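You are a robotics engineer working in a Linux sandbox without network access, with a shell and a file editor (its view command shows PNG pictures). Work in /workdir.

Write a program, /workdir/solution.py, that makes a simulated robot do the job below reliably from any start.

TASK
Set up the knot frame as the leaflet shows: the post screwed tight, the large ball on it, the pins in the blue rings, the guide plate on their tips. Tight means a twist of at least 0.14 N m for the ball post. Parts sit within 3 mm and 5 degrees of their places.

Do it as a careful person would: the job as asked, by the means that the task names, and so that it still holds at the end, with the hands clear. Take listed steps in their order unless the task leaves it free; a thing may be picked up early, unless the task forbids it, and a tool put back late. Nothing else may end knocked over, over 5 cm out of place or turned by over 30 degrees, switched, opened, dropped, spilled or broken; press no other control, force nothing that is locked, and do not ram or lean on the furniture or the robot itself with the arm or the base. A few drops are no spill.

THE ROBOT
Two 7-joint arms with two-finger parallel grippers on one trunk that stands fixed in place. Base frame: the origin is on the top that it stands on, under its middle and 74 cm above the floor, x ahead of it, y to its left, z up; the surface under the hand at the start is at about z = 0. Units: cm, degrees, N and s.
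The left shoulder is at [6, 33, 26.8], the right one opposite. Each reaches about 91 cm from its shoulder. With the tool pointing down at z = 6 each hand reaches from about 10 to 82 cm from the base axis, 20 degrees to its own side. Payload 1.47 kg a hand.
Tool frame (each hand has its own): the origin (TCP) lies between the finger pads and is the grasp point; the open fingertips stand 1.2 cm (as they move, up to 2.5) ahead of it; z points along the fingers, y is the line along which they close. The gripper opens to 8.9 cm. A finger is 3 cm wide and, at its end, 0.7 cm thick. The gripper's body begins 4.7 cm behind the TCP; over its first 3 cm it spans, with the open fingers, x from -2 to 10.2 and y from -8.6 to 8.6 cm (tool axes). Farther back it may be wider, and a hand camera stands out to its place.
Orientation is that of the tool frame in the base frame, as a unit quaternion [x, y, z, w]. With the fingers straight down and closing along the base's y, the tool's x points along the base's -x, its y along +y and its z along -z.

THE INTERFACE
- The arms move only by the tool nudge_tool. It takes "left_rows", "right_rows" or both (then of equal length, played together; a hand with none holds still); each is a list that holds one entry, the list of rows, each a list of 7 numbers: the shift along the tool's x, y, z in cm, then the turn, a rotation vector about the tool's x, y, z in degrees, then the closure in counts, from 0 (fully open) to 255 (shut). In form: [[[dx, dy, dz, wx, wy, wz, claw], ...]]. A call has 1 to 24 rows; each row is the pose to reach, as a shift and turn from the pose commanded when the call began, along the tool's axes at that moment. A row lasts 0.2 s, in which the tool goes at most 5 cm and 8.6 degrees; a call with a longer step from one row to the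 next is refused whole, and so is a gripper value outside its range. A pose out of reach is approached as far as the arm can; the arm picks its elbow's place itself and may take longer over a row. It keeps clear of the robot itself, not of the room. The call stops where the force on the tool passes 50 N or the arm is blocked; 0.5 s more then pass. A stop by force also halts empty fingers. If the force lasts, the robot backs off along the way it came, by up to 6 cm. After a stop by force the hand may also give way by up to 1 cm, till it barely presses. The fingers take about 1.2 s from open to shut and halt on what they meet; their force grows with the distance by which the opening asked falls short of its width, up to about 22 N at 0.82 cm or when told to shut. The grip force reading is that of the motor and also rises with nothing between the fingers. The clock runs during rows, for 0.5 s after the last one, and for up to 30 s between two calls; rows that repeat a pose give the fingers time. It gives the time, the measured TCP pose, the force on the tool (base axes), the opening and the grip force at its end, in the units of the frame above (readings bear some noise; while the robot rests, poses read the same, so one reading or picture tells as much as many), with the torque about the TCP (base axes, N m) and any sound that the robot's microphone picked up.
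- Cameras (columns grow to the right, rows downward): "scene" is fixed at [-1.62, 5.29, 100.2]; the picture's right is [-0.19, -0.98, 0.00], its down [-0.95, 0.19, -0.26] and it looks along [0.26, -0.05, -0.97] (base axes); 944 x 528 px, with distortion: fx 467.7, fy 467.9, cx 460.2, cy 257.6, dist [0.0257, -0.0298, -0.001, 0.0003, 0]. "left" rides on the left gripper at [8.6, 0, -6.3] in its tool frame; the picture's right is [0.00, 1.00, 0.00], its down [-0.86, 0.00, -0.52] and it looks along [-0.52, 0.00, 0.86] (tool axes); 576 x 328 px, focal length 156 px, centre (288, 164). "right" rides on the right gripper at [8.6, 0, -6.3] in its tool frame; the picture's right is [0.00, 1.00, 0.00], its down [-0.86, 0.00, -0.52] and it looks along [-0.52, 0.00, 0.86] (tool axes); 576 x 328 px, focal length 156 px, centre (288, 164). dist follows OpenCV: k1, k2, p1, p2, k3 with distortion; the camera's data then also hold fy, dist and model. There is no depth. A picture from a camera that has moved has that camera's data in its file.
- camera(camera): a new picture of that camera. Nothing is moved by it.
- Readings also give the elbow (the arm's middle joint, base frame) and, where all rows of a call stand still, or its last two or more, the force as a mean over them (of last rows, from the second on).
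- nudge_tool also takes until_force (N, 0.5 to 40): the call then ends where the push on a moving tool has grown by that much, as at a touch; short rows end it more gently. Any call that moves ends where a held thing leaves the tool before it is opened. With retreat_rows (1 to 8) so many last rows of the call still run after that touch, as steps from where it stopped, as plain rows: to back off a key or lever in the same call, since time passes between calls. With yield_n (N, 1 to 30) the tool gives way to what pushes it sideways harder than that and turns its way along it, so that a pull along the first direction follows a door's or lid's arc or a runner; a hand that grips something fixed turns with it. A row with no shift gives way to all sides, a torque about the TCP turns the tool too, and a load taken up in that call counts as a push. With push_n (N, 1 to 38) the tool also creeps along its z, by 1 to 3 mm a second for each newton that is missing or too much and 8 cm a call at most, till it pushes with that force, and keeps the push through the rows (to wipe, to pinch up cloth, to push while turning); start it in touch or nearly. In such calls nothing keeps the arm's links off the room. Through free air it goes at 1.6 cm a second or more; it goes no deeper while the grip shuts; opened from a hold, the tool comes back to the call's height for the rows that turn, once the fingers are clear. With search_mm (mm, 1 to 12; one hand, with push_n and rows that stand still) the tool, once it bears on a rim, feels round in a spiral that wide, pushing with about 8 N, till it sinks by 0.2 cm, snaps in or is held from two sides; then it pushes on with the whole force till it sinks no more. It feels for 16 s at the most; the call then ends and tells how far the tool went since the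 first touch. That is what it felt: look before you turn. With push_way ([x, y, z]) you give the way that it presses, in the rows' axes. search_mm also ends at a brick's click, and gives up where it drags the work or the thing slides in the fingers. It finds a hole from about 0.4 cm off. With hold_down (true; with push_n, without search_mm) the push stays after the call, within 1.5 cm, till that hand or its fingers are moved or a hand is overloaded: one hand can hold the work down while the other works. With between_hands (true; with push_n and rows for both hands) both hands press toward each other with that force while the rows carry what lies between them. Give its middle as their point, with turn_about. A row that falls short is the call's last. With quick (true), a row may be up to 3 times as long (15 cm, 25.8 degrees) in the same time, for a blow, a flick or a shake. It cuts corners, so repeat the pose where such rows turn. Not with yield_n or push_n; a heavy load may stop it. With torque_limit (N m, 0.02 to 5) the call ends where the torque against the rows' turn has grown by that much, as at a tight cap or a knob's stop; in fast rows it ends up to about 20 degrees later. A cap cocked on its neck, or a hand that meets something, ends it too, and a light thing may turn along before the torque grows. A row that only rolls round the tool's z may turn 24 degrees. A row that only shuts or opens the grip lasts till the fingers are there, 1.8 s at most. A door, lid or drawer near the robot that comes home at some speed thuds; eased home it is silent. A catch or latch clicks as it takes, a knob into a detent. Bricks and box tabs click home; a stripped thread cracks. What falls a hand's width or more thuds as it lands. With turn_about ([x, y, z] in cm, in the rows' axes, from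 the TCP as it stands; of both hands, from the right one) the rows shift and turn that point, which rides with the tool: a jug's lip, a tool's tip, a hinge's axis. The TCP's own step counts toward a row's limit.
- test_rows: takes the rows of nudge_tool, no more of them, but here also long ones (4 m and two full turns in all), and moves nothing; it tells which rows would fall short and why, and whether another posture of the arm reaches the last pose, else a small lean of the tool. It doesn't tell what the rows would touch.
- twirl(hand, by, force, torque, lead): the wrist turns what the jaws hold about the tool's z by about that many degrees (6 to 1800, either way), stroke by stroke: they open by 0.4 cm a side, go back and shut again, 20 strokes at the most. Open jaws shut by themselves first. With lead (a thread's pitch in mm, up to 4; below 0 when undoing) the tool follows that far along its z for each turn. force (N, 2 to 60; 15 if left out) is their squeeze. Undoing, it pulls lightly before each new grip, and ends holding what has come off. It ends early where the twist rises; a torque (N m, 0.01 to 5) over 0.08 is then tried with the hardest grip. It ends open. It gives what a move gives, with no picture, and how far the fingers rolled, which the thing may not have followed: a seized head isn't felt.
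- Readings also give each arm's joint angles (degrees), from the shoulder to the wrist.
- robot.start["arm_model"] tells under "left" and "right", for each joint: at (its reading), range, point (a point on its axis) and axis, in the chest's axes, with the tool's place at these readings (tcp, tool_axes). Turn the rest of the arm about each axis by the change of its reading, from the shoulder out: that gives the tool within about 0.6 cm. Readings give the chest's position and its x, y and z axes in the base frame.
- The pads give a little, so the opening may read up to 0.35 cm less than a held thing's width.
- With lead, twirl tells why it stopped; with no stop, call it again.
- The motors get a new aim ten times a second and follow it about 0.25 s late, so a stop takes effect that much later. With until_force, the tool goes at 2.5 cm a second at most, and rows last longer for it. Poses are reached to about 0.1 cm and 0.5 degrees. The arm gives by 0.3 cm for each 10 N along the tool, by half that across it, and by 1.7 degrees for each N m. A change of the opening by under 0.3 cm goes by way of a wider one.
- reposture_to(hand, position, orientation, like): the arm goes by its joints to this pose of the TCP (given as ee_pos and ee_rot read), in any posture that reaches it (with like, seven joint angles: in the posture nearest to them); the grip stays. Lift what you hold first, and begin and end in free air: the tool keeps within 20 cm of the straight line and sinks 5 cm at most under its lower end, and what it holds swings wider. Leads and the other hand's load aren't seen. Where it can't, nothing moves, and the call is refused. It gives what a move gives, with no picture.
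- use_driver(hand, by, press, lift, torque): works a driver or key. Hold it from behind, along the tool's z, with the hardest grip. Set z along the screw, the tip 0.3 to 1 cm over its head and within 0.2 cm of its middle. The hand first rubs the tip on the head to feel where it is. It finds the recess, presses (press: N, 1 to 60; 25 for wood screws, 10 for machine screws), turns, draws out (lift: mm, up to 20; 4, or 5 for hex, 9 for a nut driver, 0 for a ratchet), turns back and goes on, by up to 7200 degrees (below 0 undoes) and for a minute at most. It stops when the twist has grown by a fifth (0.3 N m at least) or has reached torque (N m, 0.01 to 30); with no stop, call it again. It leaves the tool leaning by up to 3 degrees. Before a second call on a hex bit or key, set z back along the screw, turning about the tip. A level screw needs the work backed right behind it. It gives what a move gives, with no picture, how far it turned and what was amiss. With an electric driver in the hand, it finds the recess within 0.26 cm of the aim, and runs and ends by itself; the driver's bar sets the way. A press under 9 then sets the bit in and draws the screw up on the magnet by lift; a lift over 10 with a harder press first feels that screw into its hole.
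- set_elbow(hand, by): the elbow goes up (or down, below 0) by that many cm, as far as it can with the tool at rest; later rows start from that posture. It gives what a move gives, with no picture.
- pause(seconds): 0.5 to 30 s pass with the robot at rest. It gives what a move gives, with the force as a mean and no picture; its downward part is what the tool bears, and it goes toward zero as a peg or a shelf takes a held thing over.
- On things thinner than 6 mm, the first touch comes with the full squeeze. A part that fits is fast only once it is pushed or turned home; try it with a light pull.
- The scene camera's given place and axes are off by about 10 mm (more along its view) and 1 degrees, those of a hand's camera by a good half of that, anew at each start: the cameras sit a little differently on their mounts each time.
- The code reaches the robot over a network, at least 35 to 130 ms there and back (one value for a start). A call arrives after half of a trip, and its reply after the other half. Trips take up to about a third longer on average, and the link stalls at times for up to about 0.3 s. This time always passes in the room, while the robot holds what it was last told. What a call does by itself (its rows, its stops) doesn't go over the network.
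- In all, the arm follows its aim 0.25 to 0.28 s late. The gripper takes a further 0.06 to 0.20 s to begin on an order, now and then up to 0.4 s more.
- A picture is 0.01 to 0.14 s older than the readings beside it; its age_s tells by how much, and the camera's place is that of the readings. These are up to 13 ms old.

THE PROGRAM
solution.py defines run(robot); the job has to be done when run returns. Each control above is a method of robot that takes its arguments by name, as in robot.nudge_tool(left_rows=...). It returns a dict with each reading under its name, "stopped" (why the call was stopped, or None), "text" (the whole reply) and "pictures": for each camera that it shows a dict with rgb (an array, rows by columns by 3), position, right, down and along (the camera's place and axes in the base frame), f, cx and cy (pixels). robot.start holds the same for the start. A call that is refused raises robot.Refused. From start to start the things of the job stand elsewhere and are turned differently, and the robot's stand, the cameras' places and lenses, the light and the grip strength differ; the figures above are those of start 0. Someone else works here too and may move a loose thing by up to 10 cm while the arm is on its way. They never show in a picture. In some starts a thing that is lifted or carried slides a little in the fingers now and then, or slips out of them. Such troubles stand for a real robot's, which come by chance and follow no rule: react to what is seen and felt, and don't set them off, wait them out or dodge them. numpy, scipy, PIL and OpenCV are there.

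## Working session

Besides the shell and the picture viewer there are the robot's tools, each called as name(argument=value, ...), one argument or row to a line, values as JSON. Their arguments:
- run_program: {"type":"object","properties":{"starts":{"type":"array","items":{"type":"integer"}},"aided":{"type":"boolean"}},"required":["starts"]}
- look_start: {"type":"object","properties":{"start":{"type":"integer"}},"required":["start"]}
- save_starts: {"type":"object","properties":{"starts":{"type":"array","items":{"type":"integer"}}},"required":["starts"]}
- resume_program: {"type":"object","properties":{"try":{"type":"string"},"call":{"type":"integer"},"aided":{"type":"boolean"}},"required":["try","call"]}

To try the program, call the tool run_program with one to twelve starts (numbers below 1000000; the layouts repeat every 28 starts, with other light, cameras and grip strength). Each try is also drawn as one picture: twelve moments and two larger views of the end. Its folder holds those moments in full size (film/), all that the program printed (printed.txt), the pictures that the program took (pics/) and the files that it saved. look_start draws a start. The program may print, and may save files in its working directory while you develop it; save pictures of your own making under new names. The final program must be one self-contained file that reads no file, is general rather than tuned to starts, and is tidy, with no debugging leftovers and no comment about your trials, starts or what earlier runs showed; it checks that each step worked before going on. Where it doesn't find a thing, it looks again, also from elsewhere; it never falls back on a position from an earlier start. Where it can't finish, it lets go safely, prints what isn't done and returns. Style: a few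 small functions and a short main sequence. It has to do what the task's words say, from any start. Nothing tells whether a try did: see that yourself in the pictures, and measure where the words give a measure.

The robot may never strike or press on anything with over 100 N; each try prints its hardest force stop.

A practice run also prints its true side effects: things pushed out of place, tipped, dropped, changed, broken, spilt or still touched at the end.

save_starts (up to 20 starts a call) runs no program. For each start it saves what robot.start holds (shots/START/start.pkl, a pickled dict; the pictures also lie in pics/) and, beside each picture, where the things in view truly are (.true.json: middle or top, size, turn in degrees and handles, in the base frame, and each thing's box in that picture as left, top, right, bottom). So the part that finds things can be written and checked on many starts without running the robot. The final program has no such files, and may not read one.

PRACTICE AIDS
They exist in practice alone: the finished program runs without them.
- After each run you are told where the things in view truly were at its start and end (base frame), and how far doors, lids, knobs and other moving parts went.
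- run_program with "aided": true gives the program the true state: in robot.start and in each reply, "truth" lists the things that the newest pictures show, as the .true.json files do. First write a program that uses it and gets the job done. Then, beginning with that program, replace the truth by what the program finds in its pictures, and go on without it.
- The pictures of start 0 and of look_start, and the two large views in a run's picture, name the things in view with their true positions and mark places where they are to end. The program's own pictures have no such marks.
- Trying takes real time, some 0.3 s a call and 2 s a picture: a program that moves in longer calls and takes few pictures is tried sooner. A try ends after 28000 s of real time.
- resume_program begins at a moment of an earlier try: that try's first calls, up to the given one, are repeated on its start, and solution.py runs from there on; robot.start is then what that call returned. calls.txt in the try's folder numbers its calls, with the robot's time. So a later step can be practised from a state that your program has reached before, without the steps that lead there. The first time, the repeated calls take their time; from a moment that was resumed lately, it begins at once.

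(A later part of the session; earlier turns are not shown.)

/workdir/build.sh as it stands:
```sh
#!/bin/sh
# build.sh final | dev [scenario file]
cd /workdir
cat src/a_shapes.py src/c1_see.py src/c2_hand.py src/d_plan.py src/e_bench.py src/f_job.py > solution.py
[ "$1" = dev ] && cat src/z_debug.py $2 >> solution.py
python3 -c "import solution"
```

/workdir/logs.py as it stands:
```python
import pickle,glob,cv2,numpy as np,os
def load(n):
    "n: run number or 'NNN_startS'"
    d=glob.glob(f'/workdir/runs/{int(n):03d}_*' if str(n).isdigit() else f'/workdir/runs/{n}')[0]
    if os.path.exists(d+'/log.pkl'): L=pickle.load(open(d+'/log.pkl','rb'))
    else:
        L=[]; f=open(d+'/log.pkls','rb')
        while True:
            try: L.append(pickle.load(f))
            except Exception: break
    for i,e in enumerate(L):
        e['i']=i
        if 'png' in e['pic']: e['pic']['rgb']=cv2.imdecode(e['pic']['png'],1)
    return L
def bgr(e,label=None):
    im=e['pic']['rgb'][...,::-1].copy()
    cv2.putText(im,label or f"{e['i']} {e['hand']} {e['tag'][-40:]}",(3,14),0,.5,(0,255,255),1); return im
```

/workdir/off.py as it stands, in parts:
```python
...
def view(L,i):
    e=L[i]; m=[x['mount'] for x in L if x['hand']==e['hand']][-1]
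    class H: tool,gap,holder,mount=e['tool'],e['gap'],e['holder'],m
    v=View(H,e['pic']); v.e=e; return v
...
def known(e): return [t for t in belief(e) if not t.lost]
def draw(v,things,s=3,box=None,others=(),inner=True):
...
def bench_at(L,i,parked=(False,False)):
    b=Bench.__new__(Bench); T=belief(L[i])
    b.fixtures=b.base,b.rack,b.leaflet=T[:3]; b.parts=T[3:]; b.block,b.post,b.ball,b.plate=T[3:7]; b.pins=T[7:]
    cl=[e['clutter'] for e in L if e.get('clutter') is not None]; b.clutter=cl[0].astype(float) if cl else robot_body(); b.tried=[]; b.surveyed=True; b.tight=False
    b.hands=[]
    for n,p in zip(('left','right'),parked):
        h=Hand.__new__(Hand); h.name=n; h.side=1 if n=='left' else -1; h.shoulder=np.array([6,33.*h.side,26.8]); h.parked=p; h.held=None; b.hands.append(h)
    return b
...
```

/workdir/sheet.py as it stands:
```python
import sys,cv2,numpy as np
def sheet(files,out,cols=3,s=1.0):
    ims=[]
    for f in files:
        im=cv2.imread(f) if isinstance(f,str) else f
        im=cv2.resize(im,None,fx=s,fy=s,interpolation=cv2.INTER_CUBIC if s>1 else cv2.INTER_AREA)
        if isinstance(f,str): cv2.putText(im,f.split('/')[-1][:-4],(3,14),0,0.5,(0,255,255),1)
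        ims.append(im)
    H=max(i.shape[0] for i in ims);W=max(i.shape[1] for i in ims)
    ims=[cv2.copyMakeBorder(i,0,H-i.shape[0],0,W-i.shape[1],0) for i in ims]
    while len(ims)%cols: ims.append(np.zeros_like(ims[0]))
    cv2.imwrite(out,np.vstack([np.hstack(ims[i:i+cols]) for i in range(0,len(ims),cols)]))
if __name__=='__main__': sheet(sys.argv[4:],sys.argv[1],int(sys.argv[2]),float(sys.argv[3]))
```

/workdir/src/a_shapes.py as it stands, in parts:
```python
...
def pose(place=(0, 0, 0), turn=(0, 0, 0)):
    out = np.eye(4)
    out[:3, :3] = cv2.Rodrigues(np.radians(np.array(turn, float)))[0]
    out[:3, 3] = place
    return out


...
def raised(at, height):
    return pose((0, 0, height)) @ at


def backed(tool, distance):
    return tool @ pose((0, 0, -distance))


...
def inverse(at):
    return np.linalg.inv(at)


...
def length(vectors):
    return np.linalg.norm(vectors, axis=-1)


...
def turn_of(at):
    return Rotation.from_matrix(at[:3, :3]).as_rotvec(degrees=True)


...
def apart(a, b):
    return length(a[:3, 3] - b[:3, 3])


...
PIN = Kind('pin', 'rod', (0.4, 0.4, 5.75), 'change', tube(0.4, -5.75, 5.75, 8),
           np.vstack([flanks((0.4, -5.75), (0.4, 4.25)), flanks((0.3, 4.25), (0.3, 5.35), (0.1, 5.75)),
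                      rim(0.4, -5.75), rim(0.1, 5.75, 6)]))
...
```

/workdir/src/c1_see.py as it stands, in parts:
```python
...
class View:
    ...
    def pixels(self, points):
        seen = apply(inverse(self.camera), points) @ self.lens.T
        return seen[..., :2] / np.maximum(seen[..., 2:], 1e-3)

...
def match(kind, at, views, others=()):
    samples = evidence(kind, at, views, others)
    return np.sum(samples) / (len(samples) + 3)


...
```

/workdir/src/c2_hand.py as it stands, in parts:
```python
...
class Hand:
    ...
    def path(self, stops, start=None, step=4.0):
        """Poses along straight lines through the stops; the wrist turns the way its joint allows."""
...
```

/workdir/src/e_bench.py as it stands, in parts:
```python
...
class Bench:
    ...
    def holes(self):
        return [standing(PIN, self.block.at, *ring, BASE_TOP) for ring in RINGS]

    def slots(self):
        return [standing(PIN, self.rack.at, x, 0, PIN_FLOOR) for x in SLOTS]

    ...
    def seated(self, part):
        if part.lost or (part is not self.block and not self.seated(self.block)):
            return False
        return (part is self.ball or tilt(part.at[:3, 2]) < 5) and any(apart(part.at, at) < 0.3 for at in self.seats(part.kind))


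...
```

```bash
cd /workdir; cat scen/stuck.py; grep -n "27[0-9]\.[0-9] s\|28[0-2]\.[0-9] s" runs/036_start19/calls.txt | head -30; python3 - <<'E'
from off import *
L=load('036_start19')
for e in L[-4:]: print(e['i'],e['t'],e['hand'],e['joints'],e['tool'][:3,3])
import pickle
s=pickle.load(open('shots/19/start.pkl','rb'))
for j in s['arm_model']['left']['joints'] if isinstance(s['arm_model']['left'],dict) and 'joints' in s['arm_model']['left'] else [s['arm_model']['left']]: print(j)
E
sed -n '/^\[1352/,/^\[1700/p' runs/036_start2/dbg.txt | cut -c1-190
```

```text
def scenario(robot):
    class B: pass
    b=B(); b.hands=[None]
    r=robot.start
    print(r['text'][:1500])
    tool=pose(r['right_ee_pos']); tool[:3,:3]=Rotation.from_quat(r['right_ee_rot']).as_matrix()
    def rows(ps):
        return [[[*map(float,(inverse(tool)@p)[:3,3]),*map(float,turn_of(inverse(tool)@p)),160] for p in ps]]
    for name,ps in dict(up=[raised(tool,h) for h in (1,2,4,8,12,20)],back=[backed(tool,h) for h in (1,2,4,8)],fwd=[backed(tool,-h) for h in (1,2)],
        outx=[pose((h,0,h))@tool for h in (1,2,4,8)],right=[pose((0,-h,h))@tool for h in (1,2,4,8)],
        unlean=[tool@pose(turn=(0,-h,0)) for h in (5,10,20,40,60)],rollp=[tool@pose(turn=(0,0,h)) for h in (5,10,20,40)],rollm=[tool@pose(turn=(0,0,-h)) for h in (5,10,20,40)]).items():
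        print(name, robot.test_rows(right_rows=rows(ps))['text'][:700])
    r=robot.nudge_tool(right_rows=rows([raised(tool,h) for h in (1,2,4,6)]))
    print(r['text'][:1500])
163:163 271.4 s nudge_tool
164:164 275.7 s nudge_tool
165:165 277.3 s nudge_tool
166:166 278.9 s nudge_tool
167:167 278.9 s test_rows
168:168 279.0 s test_rows
169:169 279.1 s test_rows
170:170 279.1 s test_rows
171:171 279.2 s test_rows
172:172 279.3 s test_rows
173:173 279.3 s test_rows
174:174 279.4 s test_rows
175:175 280.2 s nudge_tool
176:176 281.8 s nudge_tool
177:177 282.5 s nudge_tool
178:178 282.6 s test_rows
179:179 282.7 s test_rows
180:180 282.7 s test_rows
181:181 282.8 s test_rows
182:182 282.9 s test_rows
183:183 282.9 s test_rows
38 250.4 left [42.7, -4.2, 15.5, 148.4, -26.6, 58.0, -33.8] [27.77 12.95  8.57]
39 253.4 left [40.3, 0.5, 13.7, 151.7, -32.9, 50.6, -30.2] [28.58 15.    4.73]
40 257.5 left [40.6, -3.0, 14.0, 151.5, -30.2, 53.4, -33.1] [28.57 14.98  6.6 ]
41 264.5 left [127.8, -89.0, -89.4, 172.4, 50.4, -41.8, -130.8] [23.37  0.96  9.82]
{'at': [45.79, -14.85, -7.79, 121.14, -2.07, 73.58, -141.14], 'range': [[-175.0, 175.0], [-116.0, 118.0], [-175.0, 175.0], [-3.0, 181.0], [-175.0, 175.0], [-95.0, 178.0], [-175.0, 175.0]], 'point': [[6.0, 33.0, 0.0], [6.0, 33.0, 0.0], [0.76, 38.38, 28.32], [4.78, 35.27, 29.66], [32.25, 13.52, 27.41], [32.25, 13.52, 27.41], [38.17, 8.75, 17.71]], 'axis': [[0.0, 0.0, -1.0], [0.7167, 0.6974, 0.0], [0.1787, -0.1837, -0.9666], [0.6188, 0.7848, -0.0347], [-0.7472, 0.6016, 0.2825], [0.6272, 0.7789, 0.0], [-0.0001, 0.0001, 1.0]], 'slides': [False, False, False, False, False, False, False], 'tcp': [38.17, 8.75, 2.73], 'tool_axes': [[-1.0, -0.0004, -0.0001], [-0.0004, 1.0, -0.0001], [0.0001, -0.0001, -1.0]]}
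[1352 v151] PICK pin at 28.55 -23.01 6.15 right yaw 150 lean 0,0 open 3.4 room 2.5 real 739
Trouble: something is in the way to the pin
[1390 v158]   locate pin False [0.8, 0.66, 0.36, 0.38, 0.38, 0.36, 0.27]   err -0.05 -0.11 -0.05 1.6s
[1408 v161]   locate pin True [0.63, 0.4, 0.49, 0.78, 0.78, 0.48, 0.17] 25.87 -4.14 5.30 tilt 27 err 4.57 -0.14 -1.70 tilt 27.2/0 2.3s
[1422 v164]   locate pin False [0.31]   err 4.57 -0.14 -1.70 tilt 27.2/0 0.5s
[1450 v167]   locate pin True [0.95, 0.8, 0.42, 0.5, 0.05, 0.24, 0.16] 26.48 -3.22 4.93 tilt 41 err 5.18 0.78 -2.07 tilt 41.1/0 2.0s
[1463 v170]   locate pin False [0.16]   err 5.18 0.78 -2.07 tilt 41.1/0 0.4s
[1492 v173]   locate pin False [0.09]   err 5.18 0.78 -2.07 tilt 41.1/0 0.5s
[1503 v176]   locate pin False [0.21]   err 5.18 0.78 -2.07 tilt 41.1/0 0.4s
[1531 v179]   locate pin False [-0.22]   err 5.18 0.78 -2.07 tilt 41.1/0 0.3s
[1558 v182]   locate pin False [-0.09]   err 5.18 0.78 -2.07 tilt 41.1/0 0.4s
[1569 v185]   locate pin False [0.12]   err 5.18 0.78 -2.07 tilt 41.1/0 0.3s
[1598 v188]   locate pin True [0.56] 28.55 -23.01 6.15 tilt 0 err -0.05 -0.11 -0.05 0.4s
[1626 v191]   locate pin False [0.3]   err -0.05 -0.11 -0.05 0.5s
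[1654 v194]   locate pin True [0.26] 25.30 -7.97 6.95 tilt 0 err 4.00 0.03 -0.05 0.5s
[1666 v197]   locate pin False [-0.3]   err 4.00 0.03 -0.05 0.4s
[1677 v200]   locate pin True [0.57] 28.55 -23.01 6.15 tilt 0 err -0.05 -0.11 -0.05 0.4s
[1706 v203]   locate pin False [0.27]   err -0.05 -0.11 -0.05 0.4s
[1732 v206]   locate pin False [0.75]   err -0.05 -0.11 -0.05 0.3s
[1759 v209]   locate pin False [0.37]   err -0.05 -0.11 -0.05 0.4s
Trouble: the pin is nowhere to be seen
[1785 v215]   locate pin False [0.16, -0.27, 0.21, 0.46, 0.29, 0.37, 0.29]   err -0.05 -0.11 -0.05 1.6s
[1803 v218]   locate pin True [0.06, 0.67, 0.08, 0.74, 0.36, 0.35, 0.23] 25.87 -4.80 5.70 tilt 27 err 4.57 -0.80 -1.30 tilt 27.0/0 2.2s
[1817 v221]   locate pin False [0.19]   err 4.57 -0.80 -1.30 tilt 27.0/0 0.4s
[1844 v224]   locate pin False [-0.15, -0.09, 0.46, 0.49, 0.56, 0.51, 0.14]   err 4.57 -0.80 -1.30 tilt 27.0/0 1.6s
[1871 v227]   locate pin False [0.09]   err 4.57 -0.80 -1.30 tilt 27.0/0 0.5s
[1882 v230]   locate pin False [0.23]   err 4.57 -0.80 -1.30 tilt 27.0/0 0.4s
[1910 v233]   locate pin False [0.13]   err 4.57 -0.80 -1.30 tilt 27.0/0 0.4s
[1937 v236]   locate pin False [0.0]   err 4.57 -0.80 -1.30 tilt 27.0/0 0.5s
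[1949 v239]   locate pin False [0.22]   err 4.57 -0.80 -1.30 tilt 27.0/0 0.4s
[1978 v242]   locate pin True [0.4] 28.55 -23.01 6.15 tilt 0 err -0.05 -0.11 -0.05 0.4s
[2005 v245]   locate pin False [0.31]   err -0.05 -0.11 -0.05 0.5s
[2033 v248]   locate pin True [0.19] 25.30 -7.97 6.95 tilt 0 err 4.00 0.03 -0.05 0.5s
[2046 v251]   locate pin False [-0.29]   err 4.00 0.03 -0.05 0.5s
[2057 v254]   locate pin True [0.54] 28.55 -23.01 6.15 tilt 0 err -0.05 -0.11 -0.05 0.5s
[2085 v257]   locate pin False [0.34]   err -0.05 -0.11 -0.05 0.4s
[2112 v260]   locate pin False [0.81]   err -0.05 -0.11 -0.05 0.3s
[2139 v263]   locate pin False [0.36]   err -0.05 -0.11 -0.05 0.4s
Trouble: the pin is nowhere to be seen
[2164 v269]   locate pin False [0.64, 0.37, 0.32, 0.02, 0.34, 0.38, 0.31]   err -0.05 -0.11 -0.05 1.3s
[2182 v272]   locate pin True [0.61, 0.34, 0.19, 0.63, 0.76, 0.47, 0.27] 25.82 -5.13 6.35 tilt 27 err 4.52 -1.13 -0.65 tilt 26.8/0 2.1s
[2196 v275]   locate pin False [0.32]   err 4.52 -1.13 -0.65 tilt 26.8/0 0.4s
[2224 v278]   locate pin False [0.59, 0.26, -0.43, -0.11, -0.26, 0.46, 0.05]   err 4.52 -1.13 -0.65 tilt 26.8/0 1.9s
[2250 v281]   locate pin False [0.22]   err 4.52 -1.13 -0.65 tilt 26.8/0 0.5s
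[2262 v284]   locate pin False [0.18]   err 4.52 -1.13 -0.65 tilt 26.8/0 0.6s
[2290 v287]   locate pin False [0.24]   err 4.52 -1.13 -0.65 tilt 26.8/0 0.4s
[2317 v290]   locate pin False [0.21]   err 4.52 -1.13 -0.65 tilt 26.8/0 0.6s
[2328 v293]   locate pin False [0.18]   err 4.52 -1.13 -0.65 tilt 26.8/0 0.9s
[2358 v296]   locate pin True [0.4] 28.55 -23.01 6.15 tilt 0 err -0.05 -0.11 -0.05 0.4s
[2385 v299]   locate pin True [0.36] 28.55 -23.01 6.15 tilt 0 err -0.05 -0.11 -0.05 0.5s
[2385 v299] PICK pin at 28.55 -23.01 6.15 right yaw 180 lean 0,0 open 3.4 room 1.6 real 1222
[2414 v302]   ease to 25.30 -7.97 8.15 yaw 178 lean -0,0
[2422 v302]   ends -0.03 0.01 -0.15
[2441 v305] PICK pin at 32.07 -24.90 6.15 right yaw -135 lean 0,0 open 3.4 room 3.0 real 1251
[2469 v308]   ease to 25.30 -3.97 8.15 yaw -92 lean 0,-0
[2473 v308]     stop 25.26 -3.85 14.39 aim 25.34 -3.90 12.93 F [0.7, 0.6, -0.1] gap 0.79 
[2481 v308]   ends 0.01 -0.05 -0.21
[2502 v311] PICK guide plate at 15.56 5.16 0.50 right yaw -90 lean 0,0 open 8.0 room 1.2 real 1286
[2533 v316] FORCED DROP guide plate 23.29 -5.91 15.11 off 0.00 -0.00 -0.55
Trouble: forced drop 0.434
[2550 v319]   locate guide plate True [0.08, -0.01, 0.06, -0.0, 0.03, 0.05, 0.79, 0.1] 23.19 -6.04 11.74 tilt 3 err -0.01 -0.04 0.04 yaw -0.5 tilt 3.5/3 0.9s
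[2564 v322]   locate guide plate True [0.04, 0.0, -0.01, 0.06, 0.05, 0.05, 0.76, 0.76] 23.20 -6.04 11.74 tilt 3 err -0.00 -0.04 0.04 yaw -0.7 tilt 3.4/3 0.9s
[2578 v325]   confirm3 guide plate 0.82 moved 0.03 err -0.00 -0.04 0.07 yaw -0.5 tilt 3.3/3
real 1331
```

```bash
cd /workdir; cat > scen/stuck.py <<'E'
def scenario(robot):
    r=robot.start
    print(r['text'][:1200])
    tool=pose(r['left_ee_pos']); tool[:3,:3]=Rotation.from_quat(r['left_ee_rot']).as_matrix()
    def rows(ps):
        return [[[*map(float,(inverse(tool)@p)[:3,3]),*map(float,turn_of(inverse(tool)@p)),60] for p in ps]]
    for name,ps in dict(up=[raised(tool,h) for h in (1,2,4,8,12,20)],back=[backed(tool,h) for h in (1,2,4,8)],fwd=[backed(tool,-h) for h in (1,2)],
        outx=[pose((h,0,h))@tool for h in (1,2,4,8,16)],away=[pose((0,-h,h))@tool for h in (1,2,4,8,16)],
        unlean=[tool@pose(turn=(0,-h,0)) for h in (5,10,20,40,60)]).items():
        print(name, robot.test_rows(left_rows=rows(ps))['text'][:600])
    r=robot.nudge_tool(left_rows=rows([raised(tool,h) for h in (1,2,4,6)]))
    print(r['text'][:900])
    for by in (10,-20):
        r=robot.set_elbow(hand='left',by=by); print(r['text'][:700])
E
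./build.sh dev scen/stuck.py; grep -h "confirm3 guide" runs/03[0246]*/dbg.txt | grep -o "tilt.*" | sort | uniq -c | sort -k3 -n | tail -20;  grep -h "confirm3 guide" runs/03[0246]*/dbg.txt | wc -l
```

```text
      1 tilt 3.3/3
      1 tilt 17.8/18
      1 tilt 37.9/38
42
```

resume_program(
  try="036_start19",
  call=166,
  aided=true,
)

```text
start 19: the program ran to its end; ended at 282 s after 9 calls; force stops 0; side effects: none; picture: runs/037_start19/film.png
truly, at the start (base frame, cm): pin block middle [18.5, 14.0, 1.3], turned -165.0 degrees; large core ball middle [38.5, -16.9, 1.9], turned -76.0 degrees; frame pin middle [21.5, -14.2, 6.2], turned 90.0 degrees; frame pin middle [25.0, -16.1, 6.2], turned 90.0 degrees; frame pin middle [28.6, -17.9, 6.2], turned 90.0 degrees; frame pin middle [32.1, -19.8, 6.2], turned 90.0 degrees; guide plate middle [12.5, -6.9, 0.5], turned 17.0 degrees; ball post middle [41.1, 15.9, 1.6], turned 5.0 degrees; knot frame leaflet middle [55.5, 7.2, 13.3], turned -94.0 degrees; small core ball middle [35.3, -7.9, 2.1], turned 90.0 degrees; spindle cap middle [38.8, 29.0, 0.9], turned -90.0 degrees; thumb nut middle [32.8, 30.0, 0.8], turned -90.0 degrees; red buckle tongue middle [22.9, 27.2, 0.7], turned -10.0 degrees; short post middle [32.1, 38.7, 3.1], turned 96.0 degrees; green bobbin middle [40.3, 43.5, 2.2], turned 90.0 degrees
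truly, at the end (base frame, cm): pin block middle [23.3, -1.0, 2.5], turned -90.0 degrees; large core ball middle [38.5, -16.9, 1.9], turned -76.0 degrees; frame pin middle [21.5, -14.2, 6.2], turned 90.0 degrees; frame pin middle [25.0, -16.1, 6.2], turned 90.0 degrees; frame pin middle [28.6, -17.9, 6.2], turned 90.0 degrees; frame pin middle [32.1, -19.8, 6.2], turned 90.0 degrees; guide plate middle [12.5, -6.9, 0.5], turned 17.0 degrees; ball post middle [41.1, 15.9, 1.6], turned 5.0 degrees; small core ball middle [35.3, -7.9, 2.1], turned 90.0 degrees; red buckle tongue middle [22.9, 27.2, 0.7], turned -10.0 degrees; thumb nut middle [32.8, 30.0, 0.8], turned -90.0 degrees; spindle cap middle [38.8, 29.0, 0.9], turned -90.0 degrees; knot frame leaflet middle [55.5, 7.2, 13.3], turned -94.0 degrees; short post middle [32.1, 38.7, 3.1], turned 96.0 degrees; green bobbin middle [40.3, 43.5, 2.2], turned 90.0 degrees
```

```bash
cd /workdir; cat runs/037_start19/dbg.txt | cut -c1-700 | grep -v "^right\|chest\|^$"
```

```text
t: 278.9
left_ee_pos: [23.29, 5.22, 6.82]
left_ee_rot: [0.618, -0.616, 0.347, 0.345]
left_ft_force: [0.3, -0.3, 0.2]
left_mean force: [-0.2, -0.08, 0.48]
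left_wrist_torque: [0.01, 0.0, 0.0]
left_finger_gap: 6.64
left_grip_force: 0.0
left_joint angles: [112.9, -81.2, -96.9, 176.9, 46.6, -28.9, -136.0]
left_elbow: [22.17, 57.53, 30.89]
left joints allow a turn about the tool's z of: [20.0, 0.0]
up left hand would fall short: row 1, 2, 3, 4, 5, 6 (row 1: the arm would meet the robot's body; short by 1.0 cm and 0.0 degrees; another posture of the arm reaches the last pose)
back left hand would fall short: row 1, 2, 3, 4 (row 1: the arm would meet the robot's body; short by 1.0 cm and 0.0 degrees; another posture of the arm reaches the last pose)
fwd every row is in reach
outx every row is in reach
away every row is in reach
unlean left hand would fall short: row 1, 2, 3, 4, 5 (row 1: the arm would meet the robot's body; short by 0.0 cm and 5.0 degrees; another posture of the arm reaches the last pose)
t: 280.5
left_ee_pos: [23.3, 5.22, 6.81]
left_ee_rot: [0.618, -0.616, 0.347, 0.345]
left_ft_force: [0.7, 0.3, 0.1]
left_wrist_torque: [0.0, -0.01, 0.01]
left_finger_gap: 6.82
left_grip_force: 0.1
left_joint angles: [112.9, -81.2, -96.9, 176.9, 46.6, -28.9, -136.0]
left_elbow: [22.17, 57.53, 30.89]
left hand out of reach, approached as far as the arm can: row 1 (row 1: the arm would meet the robot's body; short by 1.0 cm and 0.0 degrees)
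left joints allow a turn about the tool's z of: [20.0, 0.0]
t: 281.5
left_ee_pos: [23.28, 5.22, 6.8]
left_ee_rot: [0.617, -0.617, 0.346, 0.346]
left_ft_force: [0.1, 0.5, -0.7]
left_wrist_torque: [-0.02, 0.02, 0.01]
left_finger_gap: 6.82
left_grip_force: 0.1
left_joint angles: [112.8, -77.8, -98.1, 177.9, 40.3, -26.9, -130.1]
left_elbow: [21.95, 57.33, 32.41]
left hand out of reach, approached as far as the arm can: row 1
t: 282.4
left_ee_pos: [23.32, 5.21, 6.83]
left_ee_rot: [0.617, -0.616, 0.347, 0.346]
left_ft_force: [0.3, 0.6, -0.4]
left_wrist_torque: [-0.01, 0.02, 0.01]
left_finger_gap: 6.82
left_grip_force: 0.0
left_joint angles: [112.8, -80.4, -97.2, 177.1, 45.2, -28.4, -134.7]
left_elbow: [22.19, 57.69, 30.85]
left hand out of reach, approached as far as the arm can: row 1
real 161
```

```bash
cd /workdir; python3 - <<'E'
from off import *
L=load('036_start9')
ims=[]
idx=[e['i'] for e in L if 970<e['t']<1045]
print(idx,[t for t in L[idx[0]]['truth'] if t['name'] in('guide plate','large core ball')])
def crop(v,p,s=3,box=420):
    im=cv2.resize(v.rgb[...,::-1].astype(np.uint8),None,fx=s,fy=s,interpolation=cv2.INTER_CUBIC)
    c=(v.pixels(np.array(p))*s).astype(int); c=np.clip(c,box//2,np.array(im.shape[1::-1])-box//2); im=im[c[1]-box//2:c[1]+box//2,c[0]-box//2:c[0]+box//2].copy()
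    cv2.putText(im,str(v.e['i']),(3,14),0,.5,(0,255,255),1); return im
for i in idx[:3]+idx[-3:]: ims.append(crop(view(L,i),(29,-10,7)))
L=load('036_start6')
i=[e['i'] for e in L if 1096<e['t']<1117]; print(i)
for k in i[:3]: ims.append(crop(view(L,k),(6.5,-.7,2)))
L=load('036_start2')
for k in (188,189,190): ims.append(crop(view(L,k),(28.5,-23,7)))
sheet(ims,'o.png',3,1)
E
```

```text
[110, 111, 112, 113, 114, 115, 116, 117, 118, 119, 120, 121] [{'name': 'large core ball', 'centre': [27.7, -11.5, 8.8], 'size': [3.8, 3.8, 3.8], 'yaw': -53.0, 'tilt': 24, 'foot_top_z': [6.0, 11.6]}, {'name': 'guide plate', 'centre': [30.4, -8.9, 7.1], 'size': [5.4, 5.4, 1.0], 'yaw': -15.0, 'tilt': 119, 'foot_top_z': [3.5, 10.7]}]
[153, 154, 155]
```

View /workdir/o.png

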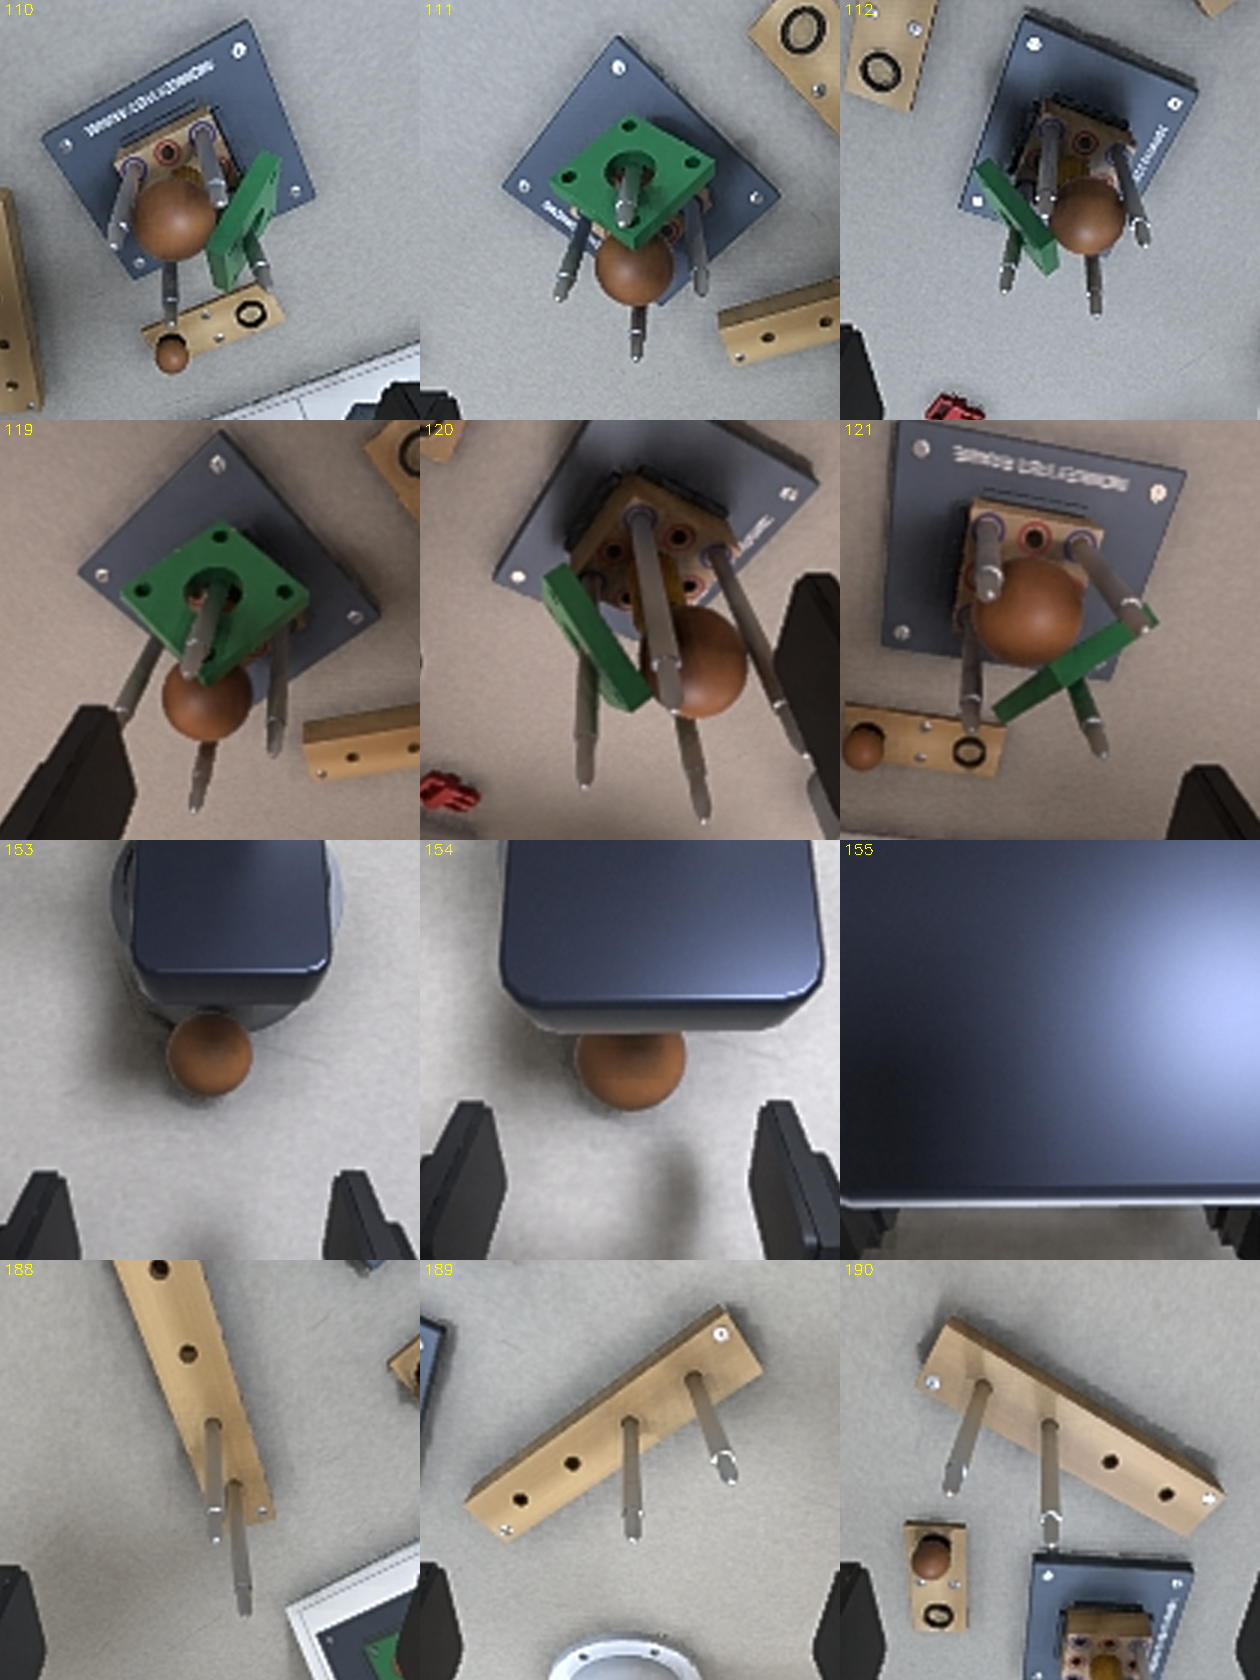

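```bash
cd /workdir; python3 - <<'E'
from off import *
L=load('036_start2')
for i in (148,149,150,151,152): e=L[i]; print(i,e['t'],e['tag'],e['hand'],e['tool'][:3,3],e['joints'])
b=bench_at(L,151); pin=[p for p in b.pins if apart(p.at,pose((28.5,-23,6.15)))<1][0]
K=b.known(pin)
ims=[]
for idx in ((185,186,187),(188,189,190),(200,201,202),(296,297,298)):
    V=[view(L,i) for i in idx]
    for d in ((0,0,0),(0.05,.11,0)):
        at=pose(d)@pin.at
        print(idx,V[0].e['hand'],d,[round(match(PIN,at,[v],K),2) for v in V],round(match(PIN,at,V,K),2))
    if idx[0]==188: ims+=[draw(v,[pin],4,500,K) for v in V]
print(L[188]['mount'],L[296]['mount'])
sheet(ims,'o.png',3,1)
E
sed -n '/^\[1296/,/^\[1352/p' runs/036_start2/dbg.txt | cut -c1-190; grep -n " 13[5-6][0-9]\.[0-9] s" runs/036_start2/calls.txt | head -20; grep -c "in the way" runs/03[0246]*/dbg.txt | grep -v ":0"; cat runs/035*/printed.txt | grep -c "in the way"
```

```text
148 1343.0 attempt next_step take_stock inspect orbit right [21.32 -5.65 17.67] [63.5, -27.7, -2.8, 151.9, -1.3, 55.8, -105.8]
149 1347.9 attempt next_step take_stock inspect orbit right [24.4  -4.34 17.64] [42.5, -22.1, 14.2, 147.0, 6.6, 54.8, -5.5]
150 1352.2 attempt next_step take_stock inspect orbit right [24.53 -7.49 17.69] [21.6, -31.4, 30.7, 150.8, 18.2, 58.4, 91.3]
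151 1358.3 insert pick approach right [ 28.75 -23.11  21.25] [18.6, -46.5, 4.3, 157.1, 3.3, 69.3, 50.4]
152 1369.1 attempt next_step take_stock inspect orbit right [24.45 -7.53 17.71] [22.5, -31.4, 29.8, 151.0, 18.1, 58.3, 91.4]
(185, 186, 187) left (0, 0, 0) [np.float32(0.79), np.float64(0.0), np.float32(0.82)] 0.82
(185, 186, 187) left (0.05, 0.11, 0) [np.float32(0.78), np.float64(0.0), np.float32(0.82)] 0.82
(188, 189, 190) right (0, 0, 0) [np.float32(0.49), np.float32(0.65), np.float32(0.63)] 0.61
(188, 189, 190) right (0.05, 0.11, 0) [np.float32(0.48), np.float32(0.61), np.float32(0.65)] 0.6
(200, 201, 202) right (0, 0, 0) [np.float32(0.49), np.float32(0.65), np.float32(0.65)] 0.61
(200, 201, 202) right (0.05, 0.11, 0) [np.float32(0.42), np.float32(0.61), np.float32(0.66)] 0.58
(296, 297, 298) right (0, 0, 0) [np.float32(0.5), np.float32(0.67), np.float32(0.74)] 0.66
(296, 297, 298) right (0.05, 0.11, 0) [np.float32(0.46), np.float32(0.65), np.float32(0.73)] 0.63
[-0.33  0.31 -0.55 -0.01  0.05 -0.25] [-0.33  0.31 -0.55 -0.01  0.05 -0.25]
[1296 v145] PICK pin at 25.02 -21.12 6.15 right yaw 150 lean 0,0 open 3.4 room 2.5 real 709
[1326 v148]   ease to 21.30 -3.96 8.15 yaw -92 lean 0,0
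[1333 v148]   ends 0.00 -0.08 -0.18
[1352 v151] PICK pin at 28.55 -23.01 6.15 right yaw 150 lean 0,0 open 3.4 room 2.5 real 739
729:729 1352.2 s nudge_tool
730:730 1352.2 s camera
731:731 1352.7 s test_rows
732:732 1352.7 s test_rows
733:733 1352.8 s test_rows
734:734 1355.0 s nudge_tool
735:735 1356.9 s nudge_tool
736:736 1358.3 s nudge_tool
737:737 1358.4 s camera
738:738 1361.8 s nudge_tool
739:739 1363.3 s nudge_tool
740:740 1364.9 s nudge_tool
741:741 1365.0 s test_rows
742:742 1367.1 s nudge_tool
743:743 1369.1 s nudge_tool
744:744 1369.1 s camera
745:745 1369.2 s test_rows
runs/032_start142/dbg.txt:1
runs/034_start175/dbg.txt:1
runs/034_start193/dbg.txt:2
runs/036_start2/dbg.txt:1
runs/036_start7/dbg.txt:1
1
```

View /workdir/o.png

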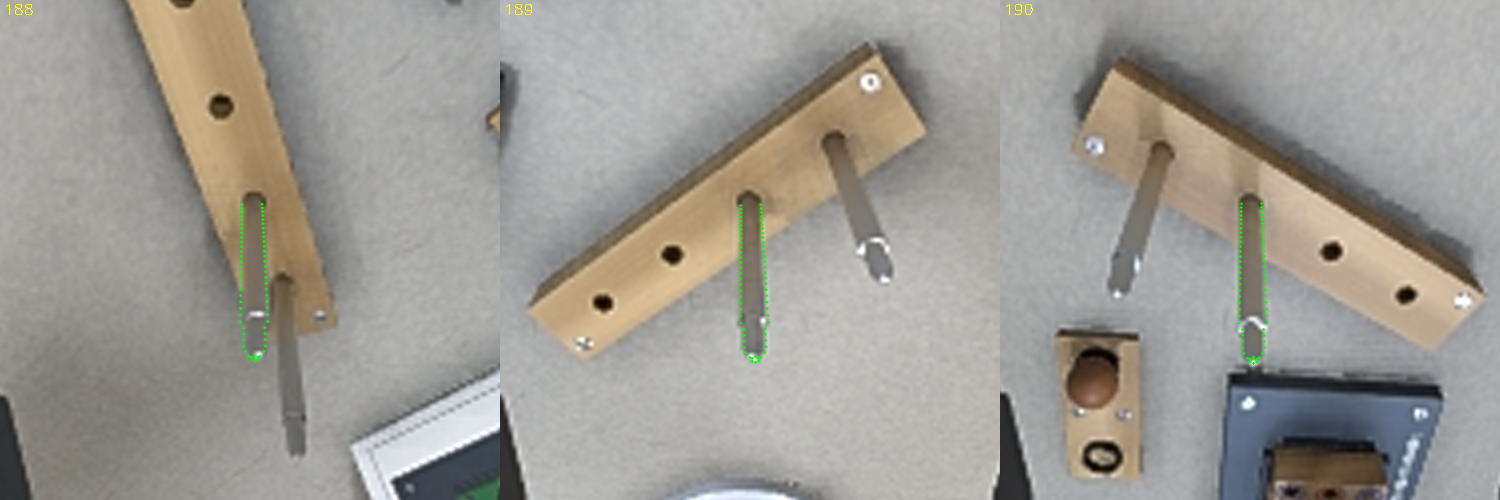

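```bash
cd /workdir; cat > t56.py <<'E'
from off import *
import glob,os
full=[];empty=[];hf=[];he=[]
for d in sorted(glob.glob('runs/03[46]_start*')):
    L=load(os.path.basename(d))
    i=12
    while i<len(L)-2:
        if not all(L[k]['tag'].endswith('orbit') for k in(i,i+1,i+2)) or len({L[k]['hand'] for k in(i,i+1,i+2)})>1: i+=1; continue
        b=bench_at(L,i); V=[view(L,k) for k in(i,i+1,i+2)]
        T=[np.array(t['centre']) for k in(i,i+1,i+2) for t in L[k]['truth'] if t['name']=='frame pin']
        for places,F,E in((b.slots(),full,empty),(b.holes() if b.seated(b.block) else [],hf,he)):
          for at in places:
            mine=[p for p in b.pins if not p.lost and apart(p.at,at)<1]; K=b.known(*mine)
            there=any(length(t-at[:3,3])<.4 for t in T)
            if bool(mine)!=there: continue
            s=min(sorted(match(PIN,at,[v],K) for v in V)[-2],match(PIN,at,V,K))
            dist=np.mean([length((v.tool-at)[:2,3]) for v in V])
            (F if there else E).append((s,dist,np.mean([v.tool[2,3] for v in V])))
        i+=3
np.savez('t56.npz',full=full,empty=empty,hf=hf,he=he)
for n,A in(('full',full),('empty',empty),('hole full',hf),('hole empty',he)):
    A=np.array(A)
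    for lo,hi in((0,7),(7,15),(15,25)):
        s=A[(A[:,1]>=lo)&(A[:,1]<hi),0]
        if len(s): print(n,lo,hi,len(s),np.percentile(s,[0,1,5,25,50,75,95,99,100]))
E
time python3 t56.py
```

```text
full 0 7 24 [0.36 0.36 0.39 0.57 0.61 0.64 0.7  0.73 0.74]
full 7 15 179 [0.   0.   0.34 0.6  0.7  0.75 0.79 0.81 0.83]
full 15 25 661 [0.   0.   0.   0.   0.   0.56 0.78 0.83 0.86]
empty 0 7 35 [0.05 0.05 0.05 0.06 0.08 0.13 0.29 0.37 0.37]
empty 7 15 269 [0.   0.   0.   0.   0.01 0.04 0.12 0.15 0.18]
empty 15 25 328 [0.   0.   0.   0.   0.   0.02 0.06 0.09 0.16]
hole full 0 7 465 [0.35 0.47 0.59 0.84 0.88 0.91 0.94 0.94 0.94]
hole full 7 15 121 [0.   0.25 0.4  0.77 0.88 0.91 0.94 0.94 0.95]
hole full 15 25 93 [0.   0.   0.   0.51 0.75 0.86 0.94 0.95 0.95]
hole empty 0 7 1930 [0.   0.   0.   0.11 0.18 0.26 0.41 0.54 0.67]
hole empty 7 15 369 [0.   0.   0.   0.12 0.21 0.28 0.39 0.46 0.7 ]
hole empty 15 25 329 [0.   0.   0.   0.   0.13 0.22 0.38 0.51 0.67]
real	1m6.859s
user	1m5.616s
sys	0m1.063s
```

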